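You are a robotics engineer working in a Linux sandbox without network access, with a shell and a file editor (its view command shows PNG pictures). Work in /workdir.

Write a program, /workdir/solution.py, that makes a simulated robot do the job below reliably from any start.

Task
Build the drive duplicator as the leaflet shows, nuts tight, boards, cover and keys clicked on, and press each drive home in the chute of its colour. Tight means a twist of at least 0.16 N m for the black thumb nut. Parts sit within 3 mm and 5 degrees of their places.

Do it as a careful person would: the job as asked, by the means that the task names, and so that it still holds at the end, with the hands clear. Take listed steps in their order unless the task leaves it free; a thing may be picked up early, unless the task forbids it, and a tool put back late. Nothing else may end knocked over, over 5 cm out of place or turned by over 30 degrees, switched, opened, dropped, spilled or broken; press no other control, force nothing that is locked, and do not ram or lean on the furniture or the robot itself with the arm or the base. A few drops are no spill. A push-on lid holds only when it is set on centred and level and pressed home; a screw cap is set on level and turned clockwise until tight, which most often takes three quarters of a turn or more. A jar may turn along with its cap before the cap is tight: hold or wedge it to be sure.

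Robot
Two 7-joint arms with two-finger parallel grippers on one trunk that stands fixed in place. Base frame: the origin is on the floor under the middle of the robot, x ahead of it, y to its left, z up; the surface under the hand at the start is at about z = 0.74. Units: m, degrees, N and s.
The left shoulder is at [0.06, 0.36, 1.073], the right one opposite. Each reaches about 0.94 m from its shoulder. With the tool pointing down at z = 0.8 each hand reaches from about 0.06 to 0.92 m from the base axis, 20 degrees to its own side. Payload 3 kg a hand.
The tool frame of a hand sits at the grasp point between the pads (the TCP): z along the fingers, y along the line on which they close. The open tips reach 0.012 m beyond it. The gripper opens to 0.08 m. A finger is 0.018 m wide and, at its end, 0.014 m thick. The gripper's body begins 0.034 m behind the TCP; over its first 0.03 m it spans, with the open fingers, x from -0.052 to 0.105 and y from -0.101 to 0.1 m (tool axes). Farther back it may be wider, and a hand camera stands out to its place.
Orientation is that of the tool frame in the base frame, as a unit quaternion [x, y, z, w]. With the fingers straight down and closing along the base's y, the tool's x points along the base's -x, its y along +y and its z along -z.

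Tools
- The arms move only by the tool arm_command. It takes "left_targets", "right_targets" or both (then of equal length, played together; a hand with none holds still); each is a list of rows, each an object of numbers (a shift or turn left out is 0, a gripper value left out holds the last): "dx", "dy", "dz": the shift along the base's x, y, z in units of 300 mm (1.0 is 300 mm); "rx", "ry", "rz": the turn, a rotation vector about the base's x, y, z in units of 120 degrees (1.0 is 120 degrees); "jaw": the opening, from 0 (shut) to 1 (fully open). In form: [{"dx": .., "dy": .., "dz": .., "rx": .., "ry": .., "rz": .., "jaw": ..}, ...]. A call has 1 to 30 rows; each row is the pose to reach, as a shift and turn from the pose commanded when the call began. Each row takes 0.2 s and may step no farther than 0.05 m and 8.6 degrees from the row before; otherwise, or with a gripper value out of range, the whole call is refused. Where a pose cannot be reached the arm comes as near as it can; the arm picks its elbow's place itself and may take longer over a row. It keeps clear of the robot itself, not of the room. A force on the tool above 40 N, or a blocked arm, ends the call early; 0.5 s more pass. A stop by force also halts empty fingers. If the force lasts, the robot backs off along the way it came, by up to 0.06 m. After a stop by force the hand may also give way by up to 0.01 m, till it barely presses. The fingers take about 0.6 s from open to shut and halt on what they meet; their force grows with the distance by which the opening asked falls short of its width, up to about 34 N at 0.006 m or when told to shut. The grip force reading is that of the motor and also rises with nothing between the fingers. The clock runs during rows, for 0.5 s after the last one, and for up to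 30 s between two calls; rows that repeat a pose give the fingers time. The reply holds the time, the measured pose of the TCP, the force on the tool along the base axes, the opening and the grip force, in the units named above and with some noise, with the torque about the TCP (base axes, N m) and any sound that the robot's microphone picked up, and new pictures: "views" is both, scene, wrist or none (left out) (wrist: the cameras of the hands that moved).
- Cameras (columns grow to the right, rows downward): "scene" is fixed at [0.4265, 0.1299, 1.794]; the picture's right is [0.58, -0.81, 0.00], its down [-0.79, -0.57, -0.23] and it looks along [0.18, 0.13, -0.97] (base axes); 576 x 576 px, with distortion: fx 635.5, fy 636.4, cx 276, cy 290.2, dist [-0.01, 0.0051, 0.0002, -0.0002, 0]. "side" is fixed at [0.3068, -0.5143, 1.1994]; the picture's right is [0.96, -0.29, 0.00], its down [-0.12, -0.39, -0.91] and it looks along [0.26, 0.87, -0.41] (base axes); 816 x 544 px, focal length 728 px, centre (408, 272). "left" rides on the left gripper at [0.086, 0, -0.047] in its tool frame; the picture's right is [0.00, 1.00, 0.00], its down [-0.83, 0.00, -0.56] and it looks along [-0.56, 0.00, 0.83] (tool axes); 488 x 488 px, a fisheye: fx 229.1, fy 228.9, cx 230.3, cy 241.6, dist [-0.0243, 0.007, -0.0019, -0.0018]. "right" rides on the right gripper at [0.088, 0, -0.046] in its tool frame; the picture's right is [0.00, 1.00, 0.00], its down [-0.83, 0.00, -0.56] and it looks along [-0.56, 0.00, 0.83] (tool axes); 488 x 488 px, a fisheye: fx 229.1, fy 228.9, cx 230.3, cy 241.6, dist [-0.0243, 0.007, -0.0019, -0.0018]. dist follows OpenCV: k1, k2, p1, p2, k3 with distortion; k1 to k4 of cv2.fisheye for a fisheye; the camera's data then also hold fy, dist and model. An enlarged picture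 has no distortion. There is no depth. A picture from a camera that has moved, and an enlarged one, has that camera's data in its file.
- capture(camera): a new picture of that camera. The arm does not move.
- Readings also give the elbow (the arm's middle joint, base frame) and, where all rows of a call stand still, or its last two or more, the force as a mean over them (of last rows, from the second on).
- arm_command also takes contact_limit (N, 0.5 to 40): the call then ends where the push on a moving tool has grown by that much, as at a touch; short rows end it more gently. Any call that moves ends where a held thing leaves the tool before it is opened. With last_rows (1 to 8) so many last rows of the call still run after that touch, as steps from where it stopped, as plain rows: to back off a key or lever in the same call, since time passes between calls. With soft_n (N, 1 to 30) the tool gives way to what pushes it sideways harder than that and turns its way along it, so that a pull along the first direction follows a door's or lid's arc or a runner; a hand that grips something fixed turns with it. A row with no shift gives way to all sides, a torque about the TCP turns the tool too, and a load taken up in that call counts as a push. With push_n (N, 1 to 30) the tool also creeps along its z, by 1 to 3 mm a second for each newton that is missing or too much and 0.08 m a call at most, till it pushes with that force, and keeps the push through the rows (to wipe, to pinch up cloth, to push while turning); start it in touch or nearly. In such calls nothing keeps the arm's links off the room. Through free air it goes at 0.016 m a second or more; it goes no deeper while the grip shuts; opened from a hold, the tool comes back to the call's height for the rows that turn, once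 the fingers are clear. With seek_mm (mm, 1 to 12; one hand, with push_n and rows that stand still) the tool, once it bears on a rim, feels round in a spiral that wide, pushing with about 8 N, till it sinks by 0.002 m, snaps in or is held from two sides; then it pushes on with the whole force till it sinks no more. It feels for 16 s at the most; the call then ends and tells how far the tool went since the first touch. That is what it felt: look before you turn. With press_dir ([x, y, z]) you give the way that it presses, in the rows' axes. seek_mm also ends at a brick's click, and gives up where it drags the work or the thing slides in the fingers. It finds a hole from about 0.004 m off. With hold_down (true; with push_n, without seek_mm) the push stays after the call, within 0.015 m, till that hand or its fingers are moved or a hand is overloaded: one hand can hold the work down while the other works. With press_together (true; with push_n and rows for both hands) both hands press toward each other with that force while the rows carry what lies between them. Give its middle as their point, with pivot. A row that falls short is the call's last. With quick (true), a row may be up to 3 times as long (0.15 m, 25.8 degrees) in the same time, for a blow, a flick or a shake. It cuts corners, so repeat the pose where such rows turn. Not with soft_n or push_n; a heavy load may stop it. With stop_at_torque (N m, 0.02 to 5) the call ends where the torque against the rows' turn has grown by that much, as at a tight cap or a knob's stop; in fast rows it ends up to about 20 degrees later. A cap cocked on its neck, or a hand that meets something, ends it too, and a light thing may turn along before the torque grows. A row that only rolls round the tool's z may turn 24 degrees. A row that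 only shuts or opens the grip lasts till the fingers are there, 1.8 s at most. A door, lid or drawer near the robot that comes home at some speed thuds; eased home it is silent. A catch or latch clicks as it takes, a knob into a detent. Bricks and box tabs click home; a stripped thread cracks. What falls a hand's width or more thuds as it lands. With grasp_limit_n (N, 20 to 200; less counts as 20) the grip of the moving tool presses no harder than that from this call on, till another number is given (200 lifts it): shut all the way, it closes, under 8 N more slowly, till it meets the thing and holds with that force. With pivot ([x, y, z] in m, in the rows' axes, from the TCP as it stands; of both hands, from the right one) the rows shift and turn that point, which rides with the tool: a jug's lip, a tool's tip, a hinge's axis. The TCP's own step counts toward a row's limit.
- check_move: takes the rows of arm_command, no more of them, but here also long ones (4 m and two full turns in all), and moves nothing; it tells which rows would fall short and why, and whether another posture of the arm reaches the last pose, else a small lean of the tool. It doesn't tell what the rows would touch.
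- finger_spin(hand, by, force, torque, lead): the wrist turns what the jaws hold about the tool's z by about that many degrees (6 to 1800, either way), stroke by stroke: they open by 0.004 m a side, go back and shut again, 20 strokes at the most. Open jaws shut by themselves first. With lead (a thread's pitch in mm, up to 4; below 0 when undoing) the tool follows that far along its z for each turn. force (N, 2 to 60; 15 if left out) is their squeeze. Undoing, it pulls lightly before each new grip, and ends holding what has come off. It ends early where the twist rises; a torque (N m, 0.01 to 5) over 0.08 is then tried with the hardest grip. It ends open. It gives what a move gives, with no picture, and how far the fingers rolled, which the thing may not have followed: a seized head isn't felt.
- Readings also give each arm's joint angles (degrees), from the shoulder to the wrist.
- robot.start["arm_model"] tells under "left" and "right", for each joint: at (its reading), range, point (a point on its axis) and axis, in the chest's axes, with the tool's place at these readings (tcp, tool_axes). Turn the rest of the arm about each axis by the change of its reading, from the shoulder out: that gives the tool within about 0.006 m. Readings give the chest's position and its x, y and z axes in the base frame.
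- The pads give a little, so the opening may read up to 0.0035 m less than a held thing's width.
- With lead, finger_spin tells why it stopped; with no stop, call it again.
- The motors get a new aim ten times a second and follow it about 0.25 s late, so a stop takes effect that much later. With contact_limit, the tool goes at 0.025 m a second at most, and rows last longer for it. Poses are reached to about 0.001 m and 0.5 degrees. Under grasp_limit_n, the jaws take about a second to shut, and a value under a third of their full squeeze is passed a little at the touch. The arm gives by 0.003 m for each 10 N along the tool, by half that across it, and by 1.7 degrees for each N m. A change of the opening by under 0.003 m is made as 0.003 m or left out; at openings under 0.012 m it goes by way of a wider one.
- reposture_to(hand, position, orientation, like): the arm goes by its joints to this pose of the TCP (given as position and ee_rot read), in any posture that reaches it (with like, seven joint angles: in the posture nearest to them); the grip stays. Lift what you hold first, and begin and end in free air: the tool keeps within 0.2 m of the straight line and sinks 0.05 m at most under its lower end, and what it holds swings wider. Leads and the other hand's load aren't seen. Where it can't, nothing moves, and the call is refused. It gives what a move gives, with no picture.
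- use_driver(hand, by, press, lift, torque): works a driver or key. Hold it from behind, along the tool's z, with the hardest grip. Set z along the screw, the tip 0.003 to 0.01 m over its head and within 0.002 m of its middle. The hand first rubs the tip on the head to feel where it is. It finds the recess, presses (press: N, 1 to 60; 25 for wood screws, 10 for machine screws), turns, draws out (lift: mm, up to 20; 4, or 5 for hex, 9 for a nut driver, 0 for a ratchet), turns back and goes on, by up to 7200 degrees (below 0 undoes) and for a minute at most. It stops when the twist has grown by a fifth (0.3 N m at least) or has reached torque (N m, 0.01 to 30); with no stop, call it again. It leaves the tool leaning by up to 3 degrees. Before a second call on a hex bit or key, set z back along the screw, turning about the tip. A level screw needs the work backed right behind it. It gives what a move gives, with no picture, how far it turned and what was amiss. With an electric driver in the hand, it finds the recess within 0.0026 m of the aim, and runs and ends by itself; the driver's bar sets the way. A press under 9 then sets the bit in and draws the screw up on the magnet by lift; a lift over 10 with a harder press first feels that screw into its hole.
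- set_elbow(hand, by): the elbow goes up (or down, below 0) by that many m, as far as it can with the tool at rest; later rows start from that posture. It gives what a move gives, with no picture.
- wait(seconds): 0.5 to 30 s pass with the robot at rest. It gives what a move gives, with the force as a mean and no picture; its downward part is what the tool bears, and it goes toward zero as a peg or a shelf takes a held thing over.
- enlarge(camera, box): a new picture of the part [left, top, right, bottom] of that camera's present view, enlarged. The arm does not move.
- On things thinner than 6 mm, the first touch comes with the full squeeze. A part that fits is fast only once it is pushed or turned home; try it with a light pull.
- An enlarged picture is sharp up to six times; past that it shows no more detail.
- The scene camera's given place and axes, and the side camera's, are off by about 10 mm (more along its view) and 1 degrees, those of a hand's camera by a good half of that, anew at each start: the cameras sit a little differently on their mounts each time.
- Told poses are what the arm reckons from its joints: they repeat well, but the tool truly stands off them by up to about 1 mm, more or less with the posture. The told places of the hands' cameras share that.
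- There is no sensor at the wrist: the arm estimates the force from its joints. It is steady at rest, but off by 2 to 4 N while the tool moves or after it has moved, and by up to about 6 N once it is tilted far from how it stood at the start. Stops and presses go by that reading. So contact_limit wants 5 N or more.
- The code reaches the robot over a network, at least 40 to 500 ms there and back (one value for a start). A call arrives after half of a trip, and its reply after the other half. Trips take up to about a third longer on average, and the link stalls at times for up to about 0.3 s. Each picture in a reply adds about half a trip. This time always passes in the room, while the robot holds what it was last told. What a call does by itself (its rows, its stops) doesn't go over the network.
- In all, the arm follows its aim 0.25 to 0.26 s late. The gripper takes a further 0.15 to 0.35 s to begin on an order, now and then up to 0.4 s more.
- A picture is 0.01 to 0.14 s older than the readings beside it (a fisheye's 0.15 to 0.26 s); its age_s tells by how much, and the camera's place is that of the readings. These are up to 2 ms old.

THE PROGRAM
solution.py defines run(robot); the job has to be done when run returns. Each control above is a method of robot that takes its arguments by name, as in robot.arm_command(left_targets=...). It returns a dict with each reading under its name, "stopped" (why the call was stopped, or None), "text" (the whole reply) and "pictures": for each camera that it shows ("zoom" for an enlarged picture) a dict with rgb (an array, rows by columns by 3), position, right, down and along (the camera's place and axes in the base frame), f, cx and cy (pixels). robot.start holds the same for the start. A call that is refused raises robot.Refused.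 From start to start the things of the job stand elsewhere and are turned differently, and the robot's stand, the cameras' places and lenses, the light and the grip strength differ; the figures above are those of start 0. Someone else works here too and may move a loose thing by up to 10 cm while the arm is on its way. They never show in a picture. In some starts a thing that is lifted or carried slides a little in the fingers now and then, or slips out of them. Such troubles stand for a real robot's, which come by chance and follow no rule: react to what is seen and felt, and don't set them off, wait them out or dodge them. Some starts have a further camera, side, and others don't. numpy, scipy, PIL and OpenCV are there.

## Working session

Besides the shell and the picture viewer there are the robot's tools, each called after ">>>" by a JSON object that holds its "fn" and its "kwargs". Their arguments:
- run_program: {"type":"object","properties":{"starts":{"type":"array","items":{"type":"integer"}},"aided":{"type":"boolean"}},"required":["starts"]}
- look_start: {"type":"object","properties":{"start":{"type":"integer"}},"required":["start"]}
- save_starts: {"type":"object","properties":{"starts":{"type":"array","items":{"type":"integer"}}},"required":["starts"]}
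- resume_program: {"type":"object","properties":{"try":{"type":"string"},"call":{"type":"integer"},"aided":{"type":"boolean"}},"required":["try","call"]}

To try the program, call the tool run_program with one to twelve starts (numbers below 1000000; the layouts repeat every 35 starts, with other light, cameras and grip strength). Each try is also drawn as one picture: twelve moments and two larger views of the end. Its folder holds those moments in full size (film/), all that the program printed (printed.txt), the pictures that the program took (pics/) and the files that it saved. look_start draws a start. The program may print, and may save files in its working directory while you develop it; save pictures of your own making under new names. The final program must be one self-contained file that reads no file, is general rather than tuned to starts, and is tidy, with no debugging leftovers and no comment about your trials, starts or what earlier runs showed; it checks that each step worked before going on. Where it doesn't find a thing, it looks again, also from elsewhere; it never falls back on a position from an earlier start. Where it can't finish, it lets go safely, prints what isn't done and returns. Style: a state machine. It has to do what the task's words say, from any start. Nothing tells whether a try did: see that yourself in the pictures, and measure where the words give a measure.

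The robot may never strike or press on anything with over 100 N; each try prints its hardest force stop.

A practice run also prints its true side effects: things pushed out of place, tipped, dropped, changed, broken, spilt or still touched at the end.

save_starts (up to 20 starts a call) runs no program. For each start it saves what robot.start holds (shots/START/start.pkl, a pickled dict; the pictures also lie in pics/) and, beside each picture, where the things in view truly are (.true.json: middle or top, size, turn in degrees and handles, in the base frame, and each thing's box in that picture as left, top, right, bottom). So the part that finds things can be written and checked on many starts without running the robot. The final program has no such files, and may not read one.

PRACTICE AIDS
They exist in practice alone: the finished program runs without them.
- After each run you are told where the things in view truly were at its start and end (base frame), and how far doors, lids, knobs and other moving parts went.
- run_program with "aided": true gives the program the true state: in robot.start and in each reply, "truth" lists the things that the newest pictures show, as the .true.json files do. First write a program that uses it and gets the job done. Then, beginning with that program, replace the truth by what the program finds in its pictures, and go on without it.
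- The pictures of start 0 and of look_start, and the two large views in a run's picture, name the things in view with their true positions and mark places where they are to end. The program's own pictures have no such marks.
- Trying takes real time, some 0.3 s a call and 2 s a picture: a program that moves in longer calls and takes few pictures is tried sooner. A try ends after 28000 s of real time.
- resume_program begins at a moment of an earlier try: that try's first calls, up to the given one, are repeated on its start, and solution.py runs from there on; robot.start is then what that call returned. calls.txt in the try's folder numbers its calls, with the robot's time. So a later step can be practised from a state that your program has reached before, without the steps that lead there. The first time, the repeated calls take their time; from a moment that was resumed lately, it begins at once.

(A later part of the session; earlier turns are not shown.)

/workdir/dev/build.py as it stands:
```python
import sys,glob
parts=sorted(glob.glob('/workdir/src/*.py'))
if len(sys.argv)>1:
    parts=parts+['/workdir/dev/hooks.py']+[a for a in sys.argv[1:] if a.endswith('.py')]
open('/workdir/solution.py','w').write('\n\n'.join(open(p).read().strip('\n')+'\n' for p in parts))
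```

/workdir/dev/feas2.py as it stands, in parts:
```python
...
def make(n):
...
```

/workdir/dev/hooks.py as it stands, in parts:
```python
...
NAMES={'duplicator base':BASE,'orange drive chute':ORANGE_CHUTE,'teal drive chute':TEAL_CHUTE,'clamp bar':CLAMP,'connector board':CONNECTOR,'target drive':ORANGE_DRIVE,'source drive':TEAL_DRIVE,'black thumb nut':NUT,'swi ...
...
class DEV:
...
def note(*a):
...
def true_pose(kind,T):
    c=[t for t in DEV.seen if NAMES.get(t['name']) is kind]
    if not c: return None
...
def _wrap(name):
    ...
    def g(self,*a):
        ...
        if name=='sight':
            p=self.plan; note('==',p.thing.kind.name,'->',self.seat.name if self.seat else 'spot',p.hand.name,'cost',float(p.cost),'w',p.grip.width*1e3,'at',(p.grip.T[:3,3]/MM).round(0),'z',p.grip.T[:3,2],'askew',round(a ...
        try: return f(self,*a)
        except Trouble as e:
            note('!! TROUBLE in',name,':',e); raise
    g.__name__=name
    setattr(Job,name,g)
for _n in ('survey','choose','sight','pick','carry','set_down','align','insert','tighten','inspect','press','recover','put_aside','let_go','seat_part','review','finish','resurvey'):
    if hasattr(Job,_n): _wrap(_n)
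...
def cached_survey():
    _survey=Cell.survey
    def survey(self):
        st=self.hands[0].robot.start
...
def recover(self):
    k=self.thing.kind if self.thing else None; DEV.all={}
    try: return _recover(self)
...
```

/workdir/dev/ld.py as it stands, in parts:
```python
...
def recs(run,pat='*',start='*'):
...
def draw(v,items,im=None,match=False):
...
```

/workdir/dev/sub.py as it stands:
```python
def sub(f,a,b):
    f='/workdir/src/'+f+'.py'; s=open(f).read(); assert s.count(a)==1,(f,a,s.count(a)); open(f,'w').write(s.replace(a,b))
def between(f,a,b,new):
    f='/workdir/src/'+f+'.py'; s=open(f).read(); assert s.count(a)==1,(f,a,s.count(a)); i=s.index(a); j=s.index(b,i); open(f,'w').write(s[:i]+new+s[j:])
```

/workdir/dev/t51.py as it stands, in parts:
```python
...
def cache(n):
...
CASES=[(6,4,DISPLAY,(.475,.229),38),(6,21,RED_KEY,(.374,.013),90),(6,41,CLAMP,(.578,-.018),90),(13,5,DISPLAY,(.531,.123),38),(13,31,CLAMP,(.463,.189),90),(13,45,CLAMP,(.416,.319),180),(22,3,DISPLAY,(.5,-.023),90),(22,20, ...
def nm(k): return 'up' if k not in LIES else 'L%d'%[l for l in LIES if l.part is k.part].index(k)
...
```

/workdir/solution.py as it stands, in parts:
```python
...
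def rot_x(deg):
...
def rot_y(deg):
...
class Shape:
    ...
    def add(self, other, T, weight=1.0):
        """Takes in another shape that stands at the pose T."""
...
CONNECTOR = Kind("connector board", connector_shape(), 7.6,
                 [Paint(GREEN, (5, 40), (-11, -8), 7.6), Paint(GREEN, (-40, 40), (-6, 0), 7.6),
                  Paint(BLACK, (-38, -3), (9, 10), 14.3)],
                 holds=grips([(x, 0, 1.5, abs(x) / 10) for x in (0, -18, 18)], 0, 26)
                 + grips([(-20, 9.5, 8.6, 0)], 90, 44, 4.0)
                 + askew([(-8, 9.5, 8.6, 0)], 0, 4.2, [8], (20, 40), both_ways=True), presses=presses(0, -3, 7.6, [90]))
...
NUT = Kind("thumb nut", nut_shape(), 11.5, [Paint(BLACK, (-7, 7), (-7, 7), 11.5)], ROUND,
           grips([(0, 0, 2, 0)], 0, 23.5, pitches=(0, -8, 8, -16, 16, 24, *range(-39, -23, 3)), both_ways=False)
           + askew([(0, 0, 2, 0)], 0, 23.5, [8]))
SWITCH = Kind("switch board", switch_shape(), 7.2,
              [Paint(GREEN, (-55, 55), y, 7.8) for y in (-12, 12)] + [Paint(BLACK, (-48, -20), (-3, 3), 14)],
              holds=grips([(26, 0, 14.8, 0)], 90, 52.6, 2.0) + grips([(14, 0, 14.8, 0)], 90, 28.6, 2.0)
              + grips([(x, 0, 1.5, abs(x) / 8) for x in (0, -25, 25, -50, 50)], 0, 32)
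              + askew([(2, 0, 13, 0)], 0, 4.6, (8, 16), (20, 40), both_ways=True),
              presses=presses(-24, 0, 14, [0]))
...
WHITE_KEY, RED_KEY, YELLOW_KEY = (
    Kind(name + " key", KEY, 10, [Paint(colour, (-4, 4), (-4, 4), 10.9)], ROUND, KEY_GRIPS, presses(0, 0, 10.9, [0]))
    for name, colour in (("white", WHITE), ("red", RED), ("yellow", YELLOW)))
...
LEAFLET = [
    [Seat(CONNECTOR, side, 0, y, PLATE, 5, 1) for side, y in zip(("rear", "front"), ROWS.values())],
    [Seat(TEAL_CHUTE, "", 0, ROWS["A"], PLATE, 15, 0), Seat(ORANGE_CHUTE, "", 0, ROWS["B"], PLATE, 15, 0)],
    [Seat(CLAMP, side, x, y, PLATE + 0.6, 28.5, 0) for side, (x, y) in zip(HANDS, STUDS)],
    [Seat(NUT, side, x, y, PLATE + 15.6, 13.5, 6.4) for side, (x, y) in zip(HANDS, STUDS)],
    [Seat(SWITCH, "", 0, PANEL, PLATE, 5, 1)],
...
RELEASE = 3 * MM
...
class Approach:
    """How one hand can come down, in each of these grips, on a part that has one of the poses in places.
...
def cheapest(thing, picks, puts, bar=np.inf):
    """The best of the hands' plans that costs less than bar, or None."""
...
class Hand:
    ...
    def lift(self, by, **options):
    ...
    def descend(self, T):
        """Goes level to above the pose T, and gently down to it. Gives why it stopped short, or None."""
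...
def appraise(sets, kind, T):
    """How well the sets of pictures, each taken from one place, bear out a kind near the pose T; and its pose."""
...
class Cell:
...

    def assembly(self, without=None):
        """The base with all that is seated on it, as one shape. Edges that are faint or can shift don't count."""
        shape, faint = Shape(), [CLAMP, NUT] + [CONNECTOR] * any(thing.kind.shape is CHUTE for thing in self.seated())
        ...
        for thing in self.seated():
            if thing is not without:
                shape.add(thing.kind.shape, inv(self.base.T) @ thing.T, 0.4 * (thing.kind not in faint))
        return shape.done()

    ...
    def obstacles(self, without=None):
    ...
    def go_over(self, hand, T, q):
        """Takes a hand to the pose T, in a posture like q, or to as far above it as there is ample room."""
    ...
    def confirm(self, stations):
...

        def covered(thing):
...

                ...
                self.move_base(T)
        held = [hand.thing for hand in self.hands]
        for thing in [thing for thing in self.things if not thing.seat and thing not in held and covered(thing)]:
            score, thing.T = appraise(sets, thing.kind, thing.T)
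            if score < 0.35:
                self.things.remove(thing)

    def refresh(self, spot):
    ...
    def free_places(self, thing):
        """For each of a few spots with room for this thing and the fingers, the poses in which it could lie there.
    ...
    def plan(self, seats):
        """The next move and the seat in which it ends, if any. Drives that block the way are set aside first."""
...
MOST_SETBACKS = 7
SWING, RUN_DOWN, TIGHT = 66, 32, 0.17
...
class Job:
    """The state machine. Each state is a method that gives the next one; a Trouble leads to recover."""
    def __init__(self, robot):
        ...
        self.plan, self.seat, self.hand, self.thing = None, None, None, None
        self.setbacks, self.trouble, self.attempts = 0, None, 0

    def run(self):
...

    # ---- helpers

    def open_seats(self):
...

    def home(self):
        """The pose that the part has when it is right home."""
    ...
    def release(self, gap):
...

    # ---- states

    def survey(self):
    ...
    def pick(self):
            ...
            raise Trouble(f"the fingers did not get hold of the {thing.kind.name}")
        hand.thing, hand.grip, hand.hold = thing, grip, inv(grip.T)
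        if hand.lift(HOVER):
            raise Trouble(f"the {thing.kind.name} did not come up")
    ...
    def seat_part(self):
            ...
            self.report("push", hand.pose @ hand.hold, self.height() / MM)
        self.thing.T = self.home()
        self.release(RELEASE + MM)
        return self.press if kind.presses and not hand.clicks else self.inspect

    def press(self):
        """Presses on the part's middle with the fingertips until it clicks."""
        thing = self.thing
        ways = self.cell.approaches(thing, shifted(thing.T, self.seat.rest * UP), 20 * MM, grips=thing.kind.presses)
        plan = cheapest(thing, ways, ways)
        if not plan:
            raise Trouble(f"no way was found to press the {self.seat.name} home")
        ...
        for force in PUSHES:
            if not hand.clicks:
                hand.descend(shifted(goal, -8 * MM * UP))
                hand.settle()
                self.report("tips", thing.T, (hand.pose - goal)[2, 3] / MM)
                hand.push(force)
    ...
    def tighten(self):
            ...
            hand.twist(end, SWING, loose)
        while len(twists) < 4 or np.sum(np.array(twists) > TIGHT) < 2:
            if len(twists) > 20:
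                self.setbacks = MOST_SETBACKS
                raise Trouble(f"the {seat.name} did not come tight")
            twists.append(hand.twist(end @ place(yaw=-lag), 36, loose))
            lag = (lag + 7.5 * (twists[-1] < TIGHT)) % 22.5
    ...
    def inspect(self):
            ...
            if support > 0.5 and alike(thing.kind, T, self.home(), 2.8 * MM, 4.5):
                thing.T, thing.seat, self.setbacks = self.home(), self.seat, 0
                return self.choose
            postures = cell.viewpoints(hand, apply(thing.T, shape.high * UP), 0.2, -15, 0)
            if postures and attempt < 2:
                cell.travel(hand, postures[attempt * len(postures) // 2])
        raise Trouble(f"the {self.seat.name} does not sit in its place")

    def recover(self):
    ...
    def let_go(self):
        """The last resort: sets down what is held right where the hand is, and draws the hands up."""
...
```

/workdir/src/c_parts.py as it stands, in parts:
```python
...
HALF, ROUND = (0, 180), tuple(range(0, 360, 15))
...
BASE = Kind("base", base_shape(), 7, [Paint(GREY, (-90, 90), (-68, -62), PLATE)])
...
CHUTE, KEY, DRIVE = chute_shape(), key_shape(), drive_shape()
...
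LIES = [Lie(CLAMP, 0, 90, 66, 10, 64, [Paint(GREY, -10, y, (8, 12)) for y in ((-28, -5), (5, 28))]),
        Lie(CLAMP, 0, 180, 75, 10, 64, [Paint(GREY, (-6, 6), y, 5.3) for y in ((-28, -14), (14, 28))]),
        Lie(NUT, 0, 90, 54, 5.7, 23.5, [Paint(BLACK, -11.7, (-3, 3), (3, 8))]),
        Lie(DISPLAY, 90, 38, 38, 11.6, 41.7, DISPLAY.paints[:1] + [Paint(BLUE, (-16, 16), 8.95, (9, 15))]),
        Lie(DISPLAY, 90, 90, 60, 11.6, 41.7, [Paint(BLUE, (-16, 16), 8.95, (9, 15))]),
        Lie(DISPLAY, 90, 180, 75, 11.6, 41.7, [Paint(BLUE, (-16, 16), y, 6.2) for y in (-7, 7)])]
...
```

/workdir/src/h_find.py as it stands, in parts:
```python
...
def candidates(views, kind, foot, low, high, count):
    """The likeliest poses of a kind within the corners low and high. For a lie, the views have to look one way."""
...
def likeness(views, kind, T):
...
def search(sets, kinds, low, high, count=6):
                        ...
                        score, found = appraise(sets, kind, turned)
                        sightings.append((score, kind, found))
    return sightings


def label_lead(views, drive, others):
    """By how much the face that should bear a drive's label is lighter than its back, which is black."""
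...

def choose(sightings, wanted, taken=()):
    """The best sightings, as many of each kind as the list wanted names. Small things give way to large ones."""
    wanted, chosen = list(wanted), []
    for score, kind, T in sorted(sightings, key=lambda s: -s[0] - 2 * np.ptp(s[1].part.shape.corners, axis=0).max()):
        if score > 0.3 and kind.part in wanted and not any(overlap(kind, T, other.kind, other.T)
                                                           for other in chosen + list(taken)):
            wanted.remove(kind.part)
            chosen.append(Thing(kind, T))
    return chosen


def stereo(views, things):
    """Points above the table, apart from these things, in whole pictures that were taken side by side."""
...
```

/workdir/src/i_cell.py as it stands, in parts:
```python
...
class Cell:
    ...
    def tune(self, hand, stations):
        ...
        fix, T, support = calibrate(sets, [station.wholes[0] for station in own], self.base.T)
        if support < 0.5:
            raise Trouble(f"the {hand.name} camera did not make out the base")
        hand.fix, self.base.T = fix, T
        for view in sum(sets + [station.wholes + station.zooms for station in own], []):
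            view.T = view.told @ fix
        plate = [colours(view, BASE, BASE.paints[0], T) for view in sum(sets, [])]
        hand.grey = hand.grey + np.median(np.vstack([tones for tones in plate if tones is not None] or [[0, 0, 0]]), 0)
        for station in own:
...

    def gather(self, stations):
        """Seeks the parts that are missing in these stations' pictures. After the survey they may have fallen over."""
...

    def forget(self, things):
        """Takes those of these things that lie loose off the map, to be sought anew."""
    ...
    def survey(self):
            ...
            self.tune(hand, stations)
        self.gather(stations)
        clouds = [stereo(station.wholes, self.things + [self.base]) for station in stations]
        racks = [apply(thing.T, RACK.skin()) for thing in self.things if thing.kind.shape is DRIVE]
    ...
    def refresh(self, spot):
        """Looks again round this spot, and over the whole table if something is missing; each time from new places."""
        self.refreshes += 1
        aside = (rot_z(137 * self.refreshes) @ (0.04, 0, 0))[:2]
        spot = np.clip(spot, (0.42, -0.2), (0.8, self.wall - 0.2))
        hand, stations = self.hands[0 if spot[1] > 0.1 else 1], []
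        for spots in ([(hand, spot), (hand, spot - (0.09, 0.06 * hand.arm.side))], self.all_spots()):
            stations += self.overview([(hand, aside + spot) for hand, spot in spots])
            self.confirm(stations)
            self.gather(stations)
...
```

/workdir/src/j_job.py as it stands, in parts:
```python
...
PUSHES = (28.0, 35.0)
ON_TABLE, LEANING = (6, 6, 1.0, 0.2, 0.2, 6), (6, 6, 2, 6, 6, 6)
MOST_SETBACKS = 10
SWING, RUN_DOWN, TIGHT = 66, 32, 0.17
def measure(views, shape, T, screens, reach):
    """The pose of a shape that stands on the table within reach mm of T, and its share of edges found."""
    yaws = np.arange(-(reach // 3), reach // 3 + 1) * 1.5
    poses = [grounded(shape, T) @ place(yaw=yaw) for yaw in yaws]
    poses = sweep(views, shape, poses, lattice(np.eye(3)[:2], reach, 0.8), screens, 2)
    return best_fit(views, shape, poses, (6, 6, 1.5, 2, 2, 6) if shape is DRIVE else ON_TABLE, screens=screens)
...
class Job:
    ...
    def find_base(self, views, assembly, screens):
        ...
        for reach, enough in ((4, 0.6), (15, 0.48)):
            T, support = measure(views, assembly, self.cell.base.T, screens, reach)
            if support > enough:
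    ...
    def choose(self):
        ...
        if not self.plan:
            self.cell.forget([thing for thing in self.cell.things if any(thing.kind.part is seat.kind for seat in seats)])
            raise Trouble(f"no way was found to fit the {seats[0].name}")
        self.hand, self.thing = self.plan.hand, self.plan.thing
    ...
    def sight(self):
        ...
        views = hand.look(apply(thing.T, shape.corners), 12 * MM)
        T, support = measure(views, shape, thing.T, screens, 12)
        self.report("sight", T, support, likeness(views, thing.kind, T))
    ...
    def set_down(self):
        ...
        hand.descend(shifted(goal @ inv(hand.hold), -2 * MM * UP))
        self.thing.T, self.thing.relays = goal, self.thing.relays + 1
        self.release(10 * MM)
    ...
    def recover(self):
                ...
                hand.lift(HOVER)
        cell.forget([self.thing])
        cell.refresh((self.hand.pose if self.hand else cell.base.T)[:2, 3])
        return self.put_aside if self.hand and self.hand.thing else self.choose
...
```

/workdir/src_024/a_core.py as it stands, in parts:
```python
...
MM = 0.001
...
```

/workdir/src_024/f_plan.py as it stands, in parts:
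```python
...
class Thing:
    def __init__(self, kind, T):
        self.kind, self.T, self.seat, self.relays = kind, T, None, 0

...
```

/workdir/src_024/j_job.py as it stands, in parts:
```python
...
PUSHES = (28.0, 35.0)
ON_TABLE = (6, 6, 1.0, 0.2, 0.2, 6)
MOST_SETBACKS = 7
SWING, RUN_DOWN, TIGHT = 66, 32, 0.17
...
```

```bash
cd /workdir && for f in runs/0{16,17,18,20,21,22,23}_*/log.txt; do grep -n -E "left the tool" $f | cut -d: -f1 | while read n; do echo "--- $f:$n"; awk -v n=$n 'NR<=n && /^==/{h=$0} NR>=n-3 && NR<=n {a=a"\n"substr($0,1,95)} END{print substr(h,1,60) a}' $f; done; done | sed -E 's/ +/ /g' | head -70
```

```text
--- runs/021_start0/log.txt:232
== teal drive -> spot left cost 0.47 w 26.00 at [ 0. 0. 1
 #361 564.4 l repo [ 386.6 19.6 1050.6] F [-1.3 1.7 -5.6] w26.0 g34 
 #362 565.9 l repo [388.4 19.2 900.7] F [0.7 1.3 1.4] w26.2 g0 
!! TROUBLE in set_down : the teal drive has slipped out of the fingers
 #365 569.2 l arm_ [387.4 19.9 905.1] F [ 0.3 2. -0.5] w0.0 g27 STOP: stopped in row 1 (
--- runs/021_start0/log.txt:460
== cover -> cover left cost 8.30 w 39.00 at [-68. 0. 16.]
 #826 1268.0 l arm_ [588.9 487.3 756.7] F [0. 1.7 1.8] w38.6 g34 
 #827 1269.1 l arm_ [588.5 487.6 811.3] F [-0.9 0.7 -0.1] w38.6 g34 
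 #828 1270.3 l repo [588.2 488.4 830.1] F [-0.2 0.8 -0.8] w38.6 g34 
 #829 1272.9 l repo [586.7 415.2 830.3] F [0.7 1.8 0.9] w0.0 g26 stopped (left hand): the he
--- runs/021_start0/log.txt:461
== cover -> cover left cost 8.30 w 39.00 at [-68. 0. 16.]
 #827 1269.1 l arm_ [588.5 487.6 811.3] F [-0.9 0.7 -0.1] w38.6 g34 
 #828 1270.3 l repo [588.2 488.4 830.1] F [-0.2 0.8 -0.8] w38.6 g34 
 #829 1272.9 l repo [586.7 415.2 830.3] F [0.7 1.8 0.9] w0.0 g26 stopped (left hand): the he
!! TROUBLE in carry : the left arm stopped on its way: stopped (left hand): the held thing left
--- runs/021_start8/log.txt:49
== connector board -> front connector board left cost 1.17 w
 #187 202.7 l arm_ {'contact_limit': 7.0} [ 493.9 -116.6 754.7] F [-0.3 0.5 -1. ] w35.9 g0 
 #188 204.2 l arm_ [ 493.9 -116.8 755. ] F [-0.2 0.2 -0.8] w25.3 g31 
 #189 205.2 l arm_ [ 493.8 -115.8 809.7] F [-1.4 -0.8 -1.2] w25.3 g31 
 #190 206.7 l repo [550.6 -59.4 801.5] F [ 2.4 1.7 -2.8] w0.0 g24 stopped (left hand): the 
--- runs/021_start8/log.txt:50
== connector board -> front connector board left cost 1.17 w
 #188 204.2 l arm_ [ 493.9 -116.8 755. ] F [-0.2 0.2 -0.8] w25.3 g31 
 #189 205.2 l arm_ [ 493.8 -115.8 809.7] F [-1.4 -0.8 -1.2] w25.3 g31 
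 #190 206.7 l repo [550.6 -59.4 801.5] F [ 2.4 1.7 -2.8] w0.0 g24 stopped (left hand): the 
!! TROUBLE in carry : the left arm stopped on its way: stopped (left hand): the held thing left
--- runs/021_start8/log.txt:94
== connector board -> rear connector board left cost 1.79 w 
 #265 285.5 l arm_ [ 669.4 -134.1 798.5] F [ 0.1 -0.8 0.4] w36.1 g0 
 #266 288.0 l arm_ {'contact_limit': 7.0} [ 669.7 -134.2 754. ] F [ 1.6 -0.3 0.2] w36.1 g0 
 #267 289.5 l arm_ [ 669.7 -134. 753.9] F [ 1.5 -0.3 0.1] w25.3 g31 
 #268 290.6 l arm_ [ 669.1 -134.3 808.1] F [-0.3 -1.3 -0.6] w0.0 g24 STOP: stopped in row 
--- runs/022_start11/log.txt:318
== switch board -> switch board right cost 3.96 w 52.60 at [
 #602 871.3 r arm_ {'contact_limit': 7.0} [415.7 269.4 768.4] F [-0.2 -0.3 -0.1] w62.8 g0 
 #603 873.2 r arm_ [415.7 269.4 768.5] F [-0.3 -0.2 -0.1] w51.6 g39 
 #604 874.2 r arm_ [415.4 268.9 823.2] F [1.1 0.6 0. ] w51.6 g39 
 #605 878.0 r repo [548.5 172.5 801.6] F [1.1 0.2 0.4] w9.6 g0 stopped (right hand): the hel
--- runs/022_start11/log.txt:319
== switch board -> switch board right cost 3.96 w 52.60 at [
 #603 873.2 r arm_ [415.7 269.4 768.5] F [-0.3 -0.2 -0.1] w51.6 g39 
 #604 874.2 r arm_ [415.4 268.9 823.2] F [1.1 0.6 0. ] w51.6 g39 
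 #605 878.0 r repo [548.5 172.5 801.6] F [1.1 0.2 0.4] w9.6 g0 stopped (right hand): the hel
!! TROUBLE in carry : the right arm stopped on its way: stopped (right hand): the held thing le
--- runs/022_start11/log.txt:619
== teal drive -> teal drive left cost 2.72 w 26.00 at [ 0. 
 #991 1345.3 l arm_ {'contact_limit': 7.0} [389.9 -97.5 880. ] F [-0.2 -1.4 1.1] w36.0 g0 
 #992 1346.6 l arm_ [390. -97.6 880.1] F [ 0.6 -1.7 1.1] w26.0 g39 
 #993 1347.6 l arm_ [390. -97.4 934.1] F [ 0.5 -0.7 -6.8] w26.0 g39 
 #994 1349.0 l repo [ 394. -103.7 1022. ] F [-0.2 -2.4 -0.4] w0.0 g30 heard: thud | stopped
--- runs/022_start11/log.txt:620
== teal drive -> teal drive left cost 2.72 w 26.00 at [ 0. 
 #992 1346.6 l arm_ [390. -97.6 880.1] F [ 0.6 -1.7 1.1] w26.0 g39 
 #993 1347.6 l arm_ [390. -97.4 934.1] F [ 0.5 -0.7 -6.8] w26.0 g39 
 #994 1349.0 l repo [ 394. -103.7 1022. ] F [-0.2 -2.4 -0.4] w0.0 g30 heard: thud | stopped
!! TROUBLE in carry : the left arm stopped on its way: stopped (left hand): the held thing left
--- runs/022_start12/log.txt:51
== connector board -> front connector board left cost 1.12 w
 #180 200.9 l arm_ {'contact_limit': 7.0} [402.1 -37.7 755.1] F [ 1.6 -0.5 -0.7] w35.8 g0 
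 #181 202.4 l arm_ [402.1 -37.7 755.2] F [ 1.8 -0.5 -0.7] w25.3 g37 
 #182 203.4 l arm_ [402.4 -38.4 810.5] F [ 0.3 -0.7 -2.7] w25.3 g37 
 #183 204.9 l repo [471.6 -39.1 803.2] F [ 2.9 2.4 -1.1] w0.0 g29 stopped (left hand): the 
--- runs/022_start12/log.txt:52
== connector board -> front connector board left cost 1.12 w
 #181 202.4 l arm_ [402.1 -37.7 755.2] F [ 1.8 -0.5 -0.7] w25.3 g37 
 #182 203.4 l arm_ [402.4 -38.4 810.5] F [ 0.3 -0.7 -2.7] w25.3 g37 
```

```bash
cd /workdir
python3 - <<'EOF'
exec(open('/workdir/dev/sub.py').read())
sub('h_find','''def label_lead(''','''def locate(sets, kind, spot):
    """The score and the pose of a kind near spot, in sets of close pictures from several sides.

    The part may have come to rest on something else, level or leaning."""
    shape, views, pivot = kind.shape, sum(sets, []), pose(kind.shape.middle)
    starts, found = [], []
    for own in sets[:2]:
        for foot in TABLE + np.array([0, 12 * MM]):
            for T in candidates(own, kind, foot, spot - 0.025, spot + 0.025, 1):
                sight = own[0].T[:3, 3] - T[:3, 3]
                starts += [shifted(T @ place(yaw=yaw), rise * MM * sight / sight[2]) for rise in (0, 4, 8)
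                           for yaw in (HALF if len(kind.turns) == 1 else [0])]
    leans = [pivot @ pose(R=turn(angle)) @ inv(pivot) for turn in (rot_x, rot_y) for angle in (-18, -11, -5, 5, 11, 18)]
    for tilts, loose, doubt in (([np.eye(4)], 0.3, 0), (leans, 10, 0.08)):
        for T in sweep(views, shape, [T @ tilt for T in starts for tilt in tilts], lattice(np.eye(3)[:2], 4, 1), count=4):
            T, _ = fit(views, shape, T, (5, 5, 5, loose, loose, 5), (3, 2, 1.5, 1, 0.7))
            support = np.mean([fit(own, shape, T, (0.7, 0.7, 0.7, 0.3, 0.3, 0.7), (1, 0.5))[1] for own in sets])
            found.append((support * likeness(views, kind, T) ** 0.7 - doubt, T))
    return max(found + [(0.0, None)], key=lambda fitted: fitted[0])


def label_lead(''')
between('h_find','def choose(','def stereo(','''def choose(sightings, wanted, taken=()):
    """The best sightings, as many of each part as the list wanted names. Small things give way to large ones."""
    wanted, chosen = list(wanted), []
    for _, kind, T in sorted(sightings, key=lambda s: -s[0] - 2 * np.ptp(s[1].part.shape.corners, axis=0).max()):
        if kind.part in wanted and not any(overlap(kind, T, other.kind, other.T) for other in chosen + list(taken)):
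            wanted.remove(kind.part)
            chosen.append(Thing(kind, T))
    return chosen


''')
sub('h_find','''                        sightings.append((score, kind, found))
''','''                        sightings += [(score, kind, found)] * int(score > 0.3)
''')
between('i_cell','    def gather(','    def forget(','''    def gather(self, stations, spot=None):
        """Seeks the missing parts in these stations' pictures.

        Parts that were lost near spot may have fallen over, or onto something else, and get a close look."""
        sets, wanted, sightings, known = [station.zooms for station in stations], self.missing(), [], len(self.things)
        kinds = list(dict.fromkeys(wanted)) + [lie for lie in LIES if lie.part in wanted and spot is not None]
        for shape in dict.fromkeys(kind.shape for kind in kinds):
            for score, kind, T in search(sets, [kind for kind in kinds if kind.shape is shape], *CORNERS):
                if min(np.linalg.norm((hand.arm.shoulder - T[:3, 3])[:2]) for hand in self.hands) < REACH:
                    sightings.append((score - (0 if spot is None else np.linalg.norm(T[:2, 3] - spot)), kind, T))
        for perched in (False,) if spot is None else (False, True) * 2:
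            shapes = [part.shape for part in self.missing()]
            taken = [thing for thing in self.things + [self.base] if not perched or thing.kind.part.shape in shapes]
            for thing in choose(sightings, self.missing(), taken):
                sightings = [(score, kind, T) for score, kind, T in sightings
                             if kind.part is not thing.kind.part or np.linalg.norm((T - thing.T)[:2, 3]) > 0.01]
                if spot is None or thing.kind.shape is DRIVE or self.examine(thing):
                    self.things.append(thing)
        wholes = [station.wholes[0] for station in stations]
        for drive in [thing for thing in self.things[known:] if thing.kind.shape is DRIVE]:
            if label_lead(wholes, drive, [thing for thing in self.things if thing is not drive]) < 0:
                drive.T = drive.T @ place(yaw=180)

    def examine(self, thing):
        """Looks at a part from close by and from several sides, to tell how it lies. Gives whether it is there."""
        part, corners, sets = thing.kind.part, apply(thing.T, thing.kind.shape.corners), []
        views = ((hand, self.viewpoints(hand, thing.T[:3, 3], 0.22 + np.ptp(corners, axis=0).max() / 3, 0, 30))
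                 for hand in self.hands if not hand.thing)
        hand, postures = max(views, key=lambda found: len(found[1]))
        if len(postures) < 2:
            return True
        for q in sorted(postures, key=lambda q: q[6])[::max(1, (len(postures) - 1) // 2)][:3]:
            self.travel(hand, q)
            hand.move(OPEN)
            hand.settle()
            sets.append(hand.look(corners, 25 * MM))
        forms = [(*locate(sets, kind, thing.T[:2, 3]), kind) for kind in [part] + LIES if kind.part is part]
        score, T, thing.kind = max(forms, key=lambda found: found[0])
        if score < 0.42 or any(other.kind.part.shape is part.shape and overlap(thing.kind, T, other.kind, other.T)
                               for other in self.things):
            return False
        thing.T, thing.perched = T, not alike(BASE, T, grounded(part.shape, T), 2.5 * MM, 3)
        return True

''')
sub('i_cell','''            self.gather(stations)
            if not self.missing():''','''            self.gather(stations, spot)
            if not self.missing():''')
between('i_cell','        self.refreshes += 1\n','            self.confirm(stations)','''        self.refreshes += 1
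        hand, stations = self.hands[0 if spot[1] > 0.1 else 1], []
        near, aside = np.clip(spot, (0.42, -0.2), (0.8, self.wall - 0.2)), rot_z(137 * self.refreshes)[:2, 0] * 0.04
        for spots in ([(hand, near), (hand, near - (0.09, 0.06 * hand.arm.side))], self.all_spots()):
            stations += self.overview([(hand, aside + at) for hand, at in spots])
''')
sub('f_plan','self.kind, self.T, self.seat, self.relays = kind, T, None, 0','self.kind, self.T, self.seat, self.relays, self.perched = kind, T, None, 0, False')
sub('j_job','''        if support < 0.5:
            T, support = fit(views, shape, T, LEANING, (3, 2, 1, 0.5, 0.4), screens)
            if support < 0.6:
                raise Trouble(f"the {thing.kind.name} is not where it was")
        if shape is not DRIVE:
            T = along_sight(views[0], shape, T, shifted(T, (np.median(hand.levels) - T[2, 3]) * UP), UP)
''','''        if support < 0.5:
            raise Trouble(f"the {thing.kind.name} is not where it was")
        if shape is not DRIVE:
            level = thing.T[2, 3] if thing.perched else np.median(hand.levels)
            T = along_sight(views[0], shape, T, shifted(T, (level - T[2, 3]) * UP), UP)
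''')
sub('j_job','ON_TABLE, LEANING = (6, 6, 1.0, 0.2, 0.2, 6), (6, 6, 2, 6, 6, 6)\n','ON_TABLE = (6, 6, 1.0, 0.2, 0.2, 6)\n')
sub('j_job','''    """The pose of a shape that stands on the table within reach mm of T, and its share of edges found."""
    yaws = np.arange(-(reach // 3), reach // 3 + 1) * 1.5
    poses = [grounded(shape, T) @ place(yaw=yaw) for yaw in yaws]
''','''    """The pose of a shape that rests within reach mm of T, and its share of edges found."""
    poses = [T @ place(yaw=yaw) for yaw in np.arange(-(reach // 3), reach // 3 + 1) * 1.5]
''')
sub('j_job','measure(views, shape, thing.T, screens, 12)','measure(views, shape, thing.T if thing.perched else grounded(shape, thing.T), screens, 12)')
sub('j_job','measure(views, assembly, self.cell.base.T, screens, reach)','measure(views, assembly, grounded(assembly, self.cell.base.T), screens, reach)')
sub('j_job','self.thing.T, self.thing.relays = goal, self.thing.relays + 1','self.thing.T, self.thing.relays, self.thing.perched = goal, self.thing.relays + 1, False')
EOF
cat > dev/t53.py <<'EOF'
exec(open('/workdir/dev/t51.py').read().split("if __name__")[0])
ims=[]
for n,first,part,at,tilt in CASES:
    C=cache(n); R=[r for r in recs(24,'close',n) if first-3<r['n']<first]
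    for r in R: r['v'].grey=C['hands'][r['cam']=='right'][1]
    sets=[[r['v']] for r in R]; t0=time.time()
    S=[(*locate(sets,k,np.array(at)),k) for k in [part]+LIES if k.part is part]
    S.sort(key=lambda s:-s[0]); print(n,part.name,tilt,'%.0fs'%(time.time()-t0),'|',*['%s %.2f y%.0f z%.1f t%.0f;'%(nm(k),s,yaw_of(T),(T[2,3]-TABLE)*1e3,math.degrees(math.acos(T[2,2]))) for s,T,k in S if T is not None])
    ims.append(cv2.resize(draw(R[0]['v'],[(S[0][2].shape,S[0][1])]),(260,260)))
ims+=[ims[0]*0]
cv2.imwrite('v/a.png',np.vstack([np.hstack(ims[i:i+5]) for i in (0,5)]))
EOF
OMP_NUM_THREADS=1 python3 dev/t53.py
```

```text
6 display 38 6s | L0 0.88 y30 z0.2 t0; up 0.75 y120 z1.4 t39; L2 0.31 y30 z0.9 t0; L1 0.15 y30 z7.4 t1;
6 red key 90 2s | L0 0.91 y-94 z0.3 t0; up 0.58 y5 z2.4 t18; L1 0.40 y1 z1.5 t20;
6 clamp bar 90 4s | L0 0.83 y-16 z0.9 t0; up 0.43 y164 z9.2 t0; L1 0.39 y-16 z13.2 t0;
13 display 38 6s | L0 0.80 y-91 z1.0 t0; up 0.63 y179 z2.3 t38; L2 0.34 y-91 z5.0 t0; L1 0.16 y-91 z1.0 t1;
13 clamp bar 90 4s | L0 0.80 y-94 z0.8 t0; L1 0.45 y-94 z11.4 t0; up 0.44 y87 z7.3 t0;
13 clamp bar 180 5s | L1 0.78 y-103 z0.9 t0; up 0.67 y77 z-4.3 t0; L0 0.50 y-103 z-3.8 t0;
22 display 90 6s | L1 0.73 y93 z8.4 t0; L2 0.32 y91 z15.4 t0; L0 0.26 y-13 z0.1 t12; up 0.18 y0 z10.9 t0;
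22 red key 90 3s | L0 0.95 y109 z0.4 t1; L1 0.40 y3 z0.1 t0; up 0.39 y-0 z-0.5 t0;
22 clamp bar 90 4s | L0 0.66 y-112 z-0.4 t1; L1 0.44 y68 z4.8 t0; up 0.42 y68 z4.4 t0;
```

```bash
cd /workdir && python3 - <<'EOF'
exec(open('/workdir/dev/sub.py').read())
sub('h_find','''            found.append((support * likeness(views, kind, T) ** 0.7 - doubt, T))
''','''            sunk = apply(T, shape.skin)[:, 2].min() < TABLE - 2.5 * MM
            found.append((support * likeness(views, kind, T) ** 0.7 - doubt - 0.2 * sunk, T))
''')
sub('i_cell','''        held = [hand.thing for hand in self.hands]
        for thing in [thing for thing in self.things if not thing.seat and thing not in held and covered(thing)]:
            score, thing.T = appraise(sets, thing.kind, thing.T)
            if score < 0.35:
                self.forget([thing])
''','''        for thing in [thing for thing in self.loose() if covered(thing) and not thing.perched]:
            score, thing.T = appraise(sets, thing.kind, thing.T)
            if score < 0.35:
                self.things.remove(thing)
''')
between('i_cell','    def forget(','    def survey(','')
sub('i_cell','''    def assembly(self, without=None):
''','''    def loose(self):
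        return [thing for thing in self.things if not thing.seat and all(hand.thing is not thing for hand in self.hands)]

    def assembly(self):
''')
sub('i_cell','''            if thing is not without:
                shape.add(thing.kind.shape, inv(self.base.T) @ thing.T, 0.4 * (thing.kind not in faint))
''','''            shape.add(thing.kind.shape, inv(self.base.T) @ thing.T, 0.4 * (thing.kind not in faint))
''')
sub('j_job','''            self.cell.forget([thing for thing in self.cell.things if any(thing.kind.part is seat.kind for seat in seats)])
''','''            for thing in self.cell.loose():
                if any(thing.kind.part is seat.kind for seat in seats):
                    self.cell.things.remove(thing)
''')
sub('j_job','''        cell.forget([self.thing])
''','''        thing = self.thing
        if thing in cell.loose() and not (thing.perched and cell.examine(thing)):
            cell.things.remove(thing)
''')
sub('j_job','''        self.thing.T = self.home()
        self.release(RELEASE + MM)
''','''        self.thing.T, self.thing.perched = self.home(), True
        self.release(RELEASE + MM)
''')
sub('j_job','''        hand.thing, hand.grip, hand.hold = thing, grip, inv(grip.T)
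''','''        hand.thing, hand.grip, hand.hold, thing.perched = thing, grip, inv(grip.T), False
''')
sub('j_job','self.thing.T, self.thing.relays, self.thing.perched = goal, self.thing.relays + 1, False','self.thing.T, self.thing.relays = goal, self.thing.relays + 1')
sub('j_job','''        if not hand.clicks:
            raise Trouble(f"the {self.seat.name} did not click home")
        return self.inspect
''','''        return self.inspect if hand.clicks else self.mend(f"the {self.seat.name} did not click home")
''')
sub('j_job','''        while len(twists) < 4 or np.sum(np.array(twists) > TIGHT) < 2:
            if len(twists) > 20:
                self.setbacks = MOST_SETBACKS
                raise Trouble(f"the {seat.name} did not come tight")
''','''        while len(twists) < 4 or np.sum(np.array(twists) > TIGHT) < 2:
            if len(twists) > 20:
                self.faults.append(f"the {seat.name} did not come tight")
                break
''')
sub('j_job','''                thing.T, thing.seat, self.setbacks = self.home(), self.seat, 0
                return self.choose
''','''                return self.accept
''')
sub('j_job','''        raise Trouble(f"the {self.seat.name} does not sit in its place")
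''','''        return self.mend(f"the {self.seat.name} does not sit in its place")

    def accept(self):
        self.thing.T, self.thing.seat, self.setbacks = self.home(), self.seat, 0
        return self.choose
''')
sub('j_job','''    # ---- states
''','''    def mend(self, fault):
        """A part that is not right gets picked up and fitted anew, unless it is fast. Then the fault is only noted."""
        if not (self.hand.clicks or self.thing.kind is NUT or self.thing.kind.shape is DRIVE):
            raise Trouble(fault)
        self.faults.append(fault)
        return self.accept

    # ---- states
''')
between('j_job','        self.setbacks, self.trouble, self.attempts = 0, None, 0\n','    # ---- helpers','''        self.setbacks, self.trouble, self.attempts, self.faults = 0, None, 0, []

    def run(self):
        state = self.survey
        while state and self.setbacks <= MOST_SETBACKS + 3:
            try:
                state = state()
            except (Trouble, ArithmeticError, LookupError, ValueError, cv2.error) as trouble:
                self.setbacks += 1
                self.trouble = trouble if self.setbacks <= MOST_SETBACKS + 1 else self.trouble
                state = self.recover
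        if state:
            self.let_go()
        for fault in self.faults:
            print("Not right:", fault)
        if self.open_seats():
            print("Stopped:", self.trouble)
            print("Not done:", ", ".join(seat.name for step in self.open_seats() for seat in step))

''')
s=open('dev/hooks.py').read()
s=s.replace('''            note('!! TROUBLE in',name,':',e); raise
''','''            note('!! TROUBLE in',name,':',e); raise
        except Exception as e:
            import traceback; note('!! EXCEPTION in',name,':',repr(e),traceback.format_exc()); raise
''')
s+='''
def form(k): return k.name+('' if k not in LIES else '/L%d'%[l for l in LIES if l.part is k.part].index(k))
_examine=Cell.examine
def examine(self,thing):
    tag=DEV.tag; DEV.tag='examine'; was=(form(thing.kind),(thing.T[:2,3]*1e3).round(0),DEV.n); t0=time.time(); ok=_examine(self,thing); DEV.tag=tag
    t=[t for t in DEV.seen if NAMES.get(t['name']) is thing.kind.part and np.linalg.norm(np.subtract(t['centre'][:2],thing.T[:2,3]))<0.04]
    note('!! examine',*was,'->',ok,form(thing.kind),'z%.1f t%.0f y%.0f'%((thing.T[2,3]-TABLE)*1e3,math.degrees(math.acos(min(1,thing.T[2,2]))),yaw_of(thing.T)),'P'*thing.perched,'true',[(x['tilt'],x['yaw'],round((x['centre'][2]-TABLE)*1e3)) for x in t],'%.0fs'%(time.time()-t0))
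    return ok
Cell.examine=examine
'''
s=s.replace("note('==',p.thing.kind.name,","note('==',form(p.thing.kind),").replace("k=self.thing.kind if self.thing else None; DEV.all={}","k=self.thing.kind.part if self.thing else None; DEV.all={}").replace("NAMES.get(t['name']) is kind]","NAMES.get(t['name']) is kind.part]")
open('dev/hooks.py','w').write(s)
EOF
cat > dev/e13.py <<'EOF'
cached_survey()
LEAFLET[:]=[LEAFLET[0][:1],LEAFLET[2],LEAFLET[4],LEAFLET[5],LEAFLET[7][:2]]
_carry=Job.carry; DROPPED={}
def carry(self):
    hand,th,cell=self.hand,self.thing,self.cell; k=th.kind; rng=np.random.default_rng(int(abs(cell.base.T[0,3])*1e5)+len(DROPPED))
    key=(k,self.seat)
    if self.seat and key not in DROPPED and sum(d[0] is k for d in DROPPED)<len([s for st in LEAFLET for s in st if s.kind is k]):
        DROPPED[key]=1; DEV.tag='drop'
        onbase=k in (CONNECTOR,SWITCH) or (k is WHITE_KEY)
        if onbase:
            at=cell.base.T@place(rng.uniform(-30,30)+(95 if k is CONNECTOR else 0),rng.uniform(-10,20)*(k is not SWITCH)-(70 if k is SWITCH else 0),0)
            goal=pose(at[:3,3]+(0,0,0.05 if k is not WHITE_KEY else 0.04),self.plan.goal[:3,:3]@rot_z(rng.uniform(-15,15)))
            cell.go_over(hand,goal@inv(hand.hold),self.plan.last); hand.move(goal@inv(hand.hold))
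            hand.descend(shifted(goal@inv(hand.hold),-0.03*UP))
        else:
            for places in cell.free_places(th):
                way=Approach(hand,[hand.grip],places,cell.obstacles(th),60*MM,False,[]); plan=cheapest(th,[way],[way])
                if plan: break
            goal=shifted(plan.goal@inv(hand.hold),rng.uniform(35,60)*MM*UP)
            cell.go_over(hand,goal,plan.last); hand.move(goal)
            across=hand.grip.width>0.04 or k.round
            lean=rot_y(-55*np.sign(1)) if across else rot_x(rng.choice([-1,1])*38)
            if across:
                p=math.degrees(math.asin(np.clip(goal[2,0],-1,1))); lean=rot_y(p-58)
                if (goal[:3,:3]@lean)[2,0]<0: lean=rot_y(58-p)
            hand.move(shifted(goal@pose(R=lean),0.025*UP*(not across)))
        hand.move(hand.width+8*MM,rest=3); hand.lift(0.05); hand.move(0,rest=2)
        raise Trouble('DROPPED '+k.name)
    return _carry(self)
carry.__name__='carry'; Job.carry=carry; _wrap('carry')
EOF
python3 dev/build.py dev/e13.py && python3 -c "
import re
s=open('/workdir/solution.py').read(); compile(s,'x','exec')" && python3 -m pyflakes solution.py 2>/dev/null | head; cat > dev/t54.py <<'EOF'
exec(open('/workdir/dev/feas2.py').read().split("if __name__")[0])
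cell=make(6)
for lie in LIES[:8]:
    th=[t for t in cell.things if t.kind is lie.part][0]; old=th.kind,th.T; out=[]
    for yaw in (0,90,200):
        th.kind,th.T=lie,pose((0.5,0.3*(yaw==0),TABLE),rot_z(yaw)); 
        if yaw==200: th.T=pose(old[1][:3,3],rot_z(yaw))
        t0=time.time(); p=cell.aside(th,lie.righted)
        out.append('%s c%.1f p%.0f->%.0f tipz %.1f %.0fs'%(p.hand.name[0],p.cost,*(-math.degrees(math.asin((X@p.grip.T)[2,0])) for X in (p.start,p.goal)),apply(p.grip.T,(0,0,.012))[2]*1e3,time.time()-t0) if p else 'none')
    th.kind,th.T=old; print(lie.name,len(lie.grips),*out,sep=' | ')
EOF
OMP_NUM_THREADS=1 python3 dev/t54.py
```

```text
   survey off orange drive [ 0.471  5.786 -2.908] 0.24692862417376205
   survey off teal drive [  1.159 -10.892  -0.095] 0.3503065566767418
clamp bar | 58 | l c1.1 p18->-48 tipz 5.2 1s | none | none
clamp bar | 42 | l c6.7 p27->-48 tipz 5.1 2s | none | l c8.2 p27->-48 tipz 5.1 1s
thumb nut | 58 | l c0.9 p18->-36 tipz 6.9 1s | none | r c1.7 p6->-48 tipz 6.7 1s
display | 58 | l c0.4 p3->-35 tipz 5.3 1s | none | l c0.3 p3->-35 tipz 5.3 1s
display | 58 | l c1.3 p21->-39 tipz 4.3 1s | none | l c1.3 p21->-39 tipz 4.3 1s
display | 46 | r c7.3 p27->-48 tipz 5.1 2s | none | l c8.3 p24->-51 tipz 4.7 1s
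white key | 58 | l c3.7 p24->-36 tipz 5.1 0s | l c6.3 p21->-39 tipz 5.4 1s | r c4.0 p24->-36 tipz 5.1 1s
white key | 48 | r c5.6 p21->-48 tipz 4.3 7s | r c5.7 p21->-48 tipz 4.3 7s | r c5.6 p21->-48 tipz 4.3 8s
```

>>> {"fn": "run_program", "kwargs": {"starts": [6,13,22], "aided": true}}

```text
start 6: the program ran to its end; ended at 1538 s after 927 calls; force stops 0; side effects: none; picture: runs/025_start6/film.png
truly, at the start (base frame, m): duplicator base middle [0.591, 0.118, 0.759], turned -95.0 degrees; orange drive chute middle [0.727, 0.111, 0.766], turned -83.0 degrees; teal drive chute middle [0.81, 0.119, 0.766], turned -79.0 degrees; clamp bar middle [0.814, 0.363, 0.747], turned -174.0 degrees; clamp bar middle [0.705, 0.265, 0.747], turned -75.0 degrees; connector board middle [0.564, -0.118, 0.747], turned 61.0 degrees; target drive middle [0.742, -0.098, 0.817], turned -94.0 degrees; connector board middle [0.439, 0.091, 0.747], turned -44.0 degrees; source drive middle [0.793, -0.102, 0.817], turned -94.0 degrees; black thumb nut middle [0.461, 0.017, 0.746], turned -126.0 degrees; black thumb nut middle [0.664, -0.144, 0.746], turned 114.0 degrees; switch board middle [0.385, 0.37, 0.751], turned -1.0 degrees; display module middle [0.745, 0.325, 0.748], turned -94.0 degrees; switch cover middle [0.572, 0.325, 0.748], turned 93.0 degrees; white key cap middle [0.638, -0.074, 0.746], turned 5.0 degrees; red key cap middle [0.416, 0.254, 0.746], turned -48.0 degrees
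truly, at the end (base frame, m): duplicator base middle [0.591, 0.118, 0.759], turned -95.0 degrees; orange drive chute middle [0.727, 0.111, 0.766], turned -83.0 degrees; teal drive chute middle [0.81, 0.119, 0.766], turned -79.0 degrees; clamp bar middle [0.626, 0.202, 0.757], turned 83.0 degrees; clamp bar middle [0.609, 0.028, 0.757], turned 84.0 degrees; connector board middle [0.564, -0.118, 0.747], turned 61.0 degrees; target drive middle [0.742, -0.098, 0.817], turned -94.0 degrees; connector board middle [0.639, 0.113, 0.757], turned -96.0 degrees; source drive middle [0.793, -0.102, 0.817], turned -94.0 degrees; black thumb nut middle [0.461, 0.017, 0.746], turned -126.0 degrees; black thumb nut middle [0.664, -0.144, 0.746], turned 114.0 degrees; switch board middle [0.544, 0.122, 0.761], turned -95.0 degrees; display module middle [0.43, 0.055, 0.747], turned 133.0 degrees; switch cover middle [0.572, 0.325, 0.748], turned 93.0 degrees; white key cap middle [0.638, -0.074, 0.746], turned 5.0 degrees; red key cap middle [0.416, 0.254, 0.746], turned -48.0 degrees
Stopped: no way was found to fit the display
Not done: display, white key, red key

start 13: the program ran to its end; ended at 1716 s after 1126 calls; force stops 0; side effects: none; picture: runs/025_start13/film.png
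truly, at the start (base frame, m): duplicator base middle [0.63, 0.149, 0.759], turned -87.0 degrees; orange drive chute middle [0.763, 0.108, 0.766], turned -92.0 degrees; teal drive chute middle [0.824, 0.151, 0.766], turned -89.0 degrees; clamp bar middle [0.775, 0.366, 0.747], turned -15.0 degrees; clamp bar middle [0.654, 0.549, 0.747], turned 49.0 degrees; connector board middle [0.443, 0.004, 0.747], turned -8.0 degrees; target drive middle [0.722, -0.132, 0.817], turned -73.0 degrees; connector board middle [0.607, -0.12, 0.747], turned 18.0 degrees; source drive middle [0.772, -0.117, 0.817], turned -73.0 degrees; black thumb nut middle [0.526, -0.026, 0.746], turned -148.0 degrees; black thumb nut middle [0.515, 0.183, 0.746], turned 148.0 degrees; switch board middle [0.497, 0.406, 0.751], turned -114.0 degrees; display module middle [0.72, 0.338, 0.748], turned -83.0 degrees; switch cover middle [0.605, 0.418, 0.748], turned -78.0 degrees; white key cap middle [0.45, 0.243, 0.746], turned -99.0 degrees; red key cap middle [0.446, 0.168, 0.746], turned 160.0 degrees
truly, at the end (base frame, m): duplicator base middle [0.627, 0.148, 0.759], turned -87.0 degrees; orange drive chute middle [0.763, 0.108, 0.766], turned -92.0 degrees; teal drive chute middle [0.824, 0.151, 0.766], turned -89.0 degrees; clamp bar middle [0.649, 0.238, 0.757], turned -87.0 degrees; clamp bar middle [0.659, 0.062, 0.757], turned 93.0 degrees; connector board middle [0.676, 0.151, 0.757], turned -87.0 degrees; target drive middle [0.722, -0.132, 0.817], turned -73.0 degrees; connector board middle [0.607, -0.12, 0.747], turned 18.0 degrees; source drive middle [0.772, -0.117, 0.817], turned -73.0 degrees; black thumb nut middle [0.526, -0.026, 0.746], turned -148.0 degrees; black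 thumb nut middle [0.515, 0.183, 0.746], turned 148.0 degrees; switch board middle [0.581, 0.146, 0.761], turned -87.0 degrees; display module middle [0.579, 0.179, 0.767], turned -87.0 degrees; switch cover middle [0.605, 0.418, 0.748], turned -78.0 degrees; white key cap middle [0.581, 0.144, 0.773], turned -53.0 degrees; red key cap middle [0.582, 0.12, 0.773], turned -157.0 degrees

start 22: the program ran to its end; ended at 2148 s after 1383 calls; force stops 0; side effects: none; picture: runs/025_start22/film.png
truly, at the start (base frame, m): duplicator base middle [0.444, 0.168, 0.759], turned -173.0 degrees; orange drive chute middle [0.75, 0.15, 0.766], turned -82.0 degrees; teal drive chute middle [0.83, 0.166, 0.766], turned -92.0 degrees; clamp bar middle [0.602, 0.229, 0.747], turned -16.0 degrees; clamp bar middle [0.749, 0.333, 0.747], turned -119.0 degrees; connector board middle [0.499, -0.044, 0.747], turned 78.0 degrees; target drive middle [0.762, -0.029, 0.817], turned -102.0 degrees; connector board middle [0.677, 0.17, 0.747], turned 79.0 degrees; source drive middle [0.813, -0.04, 0.817], turned -102.0 degrees; black thumb nut middle [0.595, 0.088, 0.746], turned -21.0 degrees; black thumb nut middle [0.615, 0.032, 0.746], turned 15.0 degrees; switch board middle [0.413, 0.444, 0.751], turned 18.0 degrees; display module middle [0.759, 0.472, 0.748], turned 1.0 degrees; switch cover middle [0.557, 0.409, 0.748], turned 52.0 degrees; white key cap middle [0.653, 0.304, 0.746], turned -152.0 degrees; red key cap middle [0.416, 0.308, 0.746], turned -8.0 degrees
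truly, at the end (base frame, m): duplicator base middle [0.444, 0.167, 0.759], turned -173.0 degrees; orange drive chute middle [0.75, 0.15, 0.766], turned -82.0 degrees; teal drive chute middle [0.83, 0.166, 0.766], turned -92.0 degrees; clamp bar middle [0.36, 0.13, 0.757], turned 8.0 degrees; clamp bar middle [0.535, 0.152, 0.757], turned 7.0 degrees; connector board middle [0.45, 0.119, 0.757], turned -173.0 degrees; target drive middle [0.762, -0.029, 0.817], turned -102.0 degrees; connector board middle [0.677, 0.17, 0.747], turned 79.0 degrees; source drive middle [0.813, -0.04, 0.817], turned -102.0 degrees; black thumb nut middle [0.595, 0.088, 0.746], turned -21.0 degrees; black thumb nut middle [0.615, 0.032, 0.746], turned 15.0 degrees; switch board middle [0.438, 0.214, 0.761], turned -173.0 degrees; display module middle [0.472, 0.218, 0.767], turned 7.0 degrees; switch cover middle [0.557, 0.409, 0.748], turned 52.0 degrees; white key cap middle [0.436, 0.214, 0.773], turned -99.0 degrees; red key cap middle [0.412, 0.211, 0.773], turned 82.0 degrees
```

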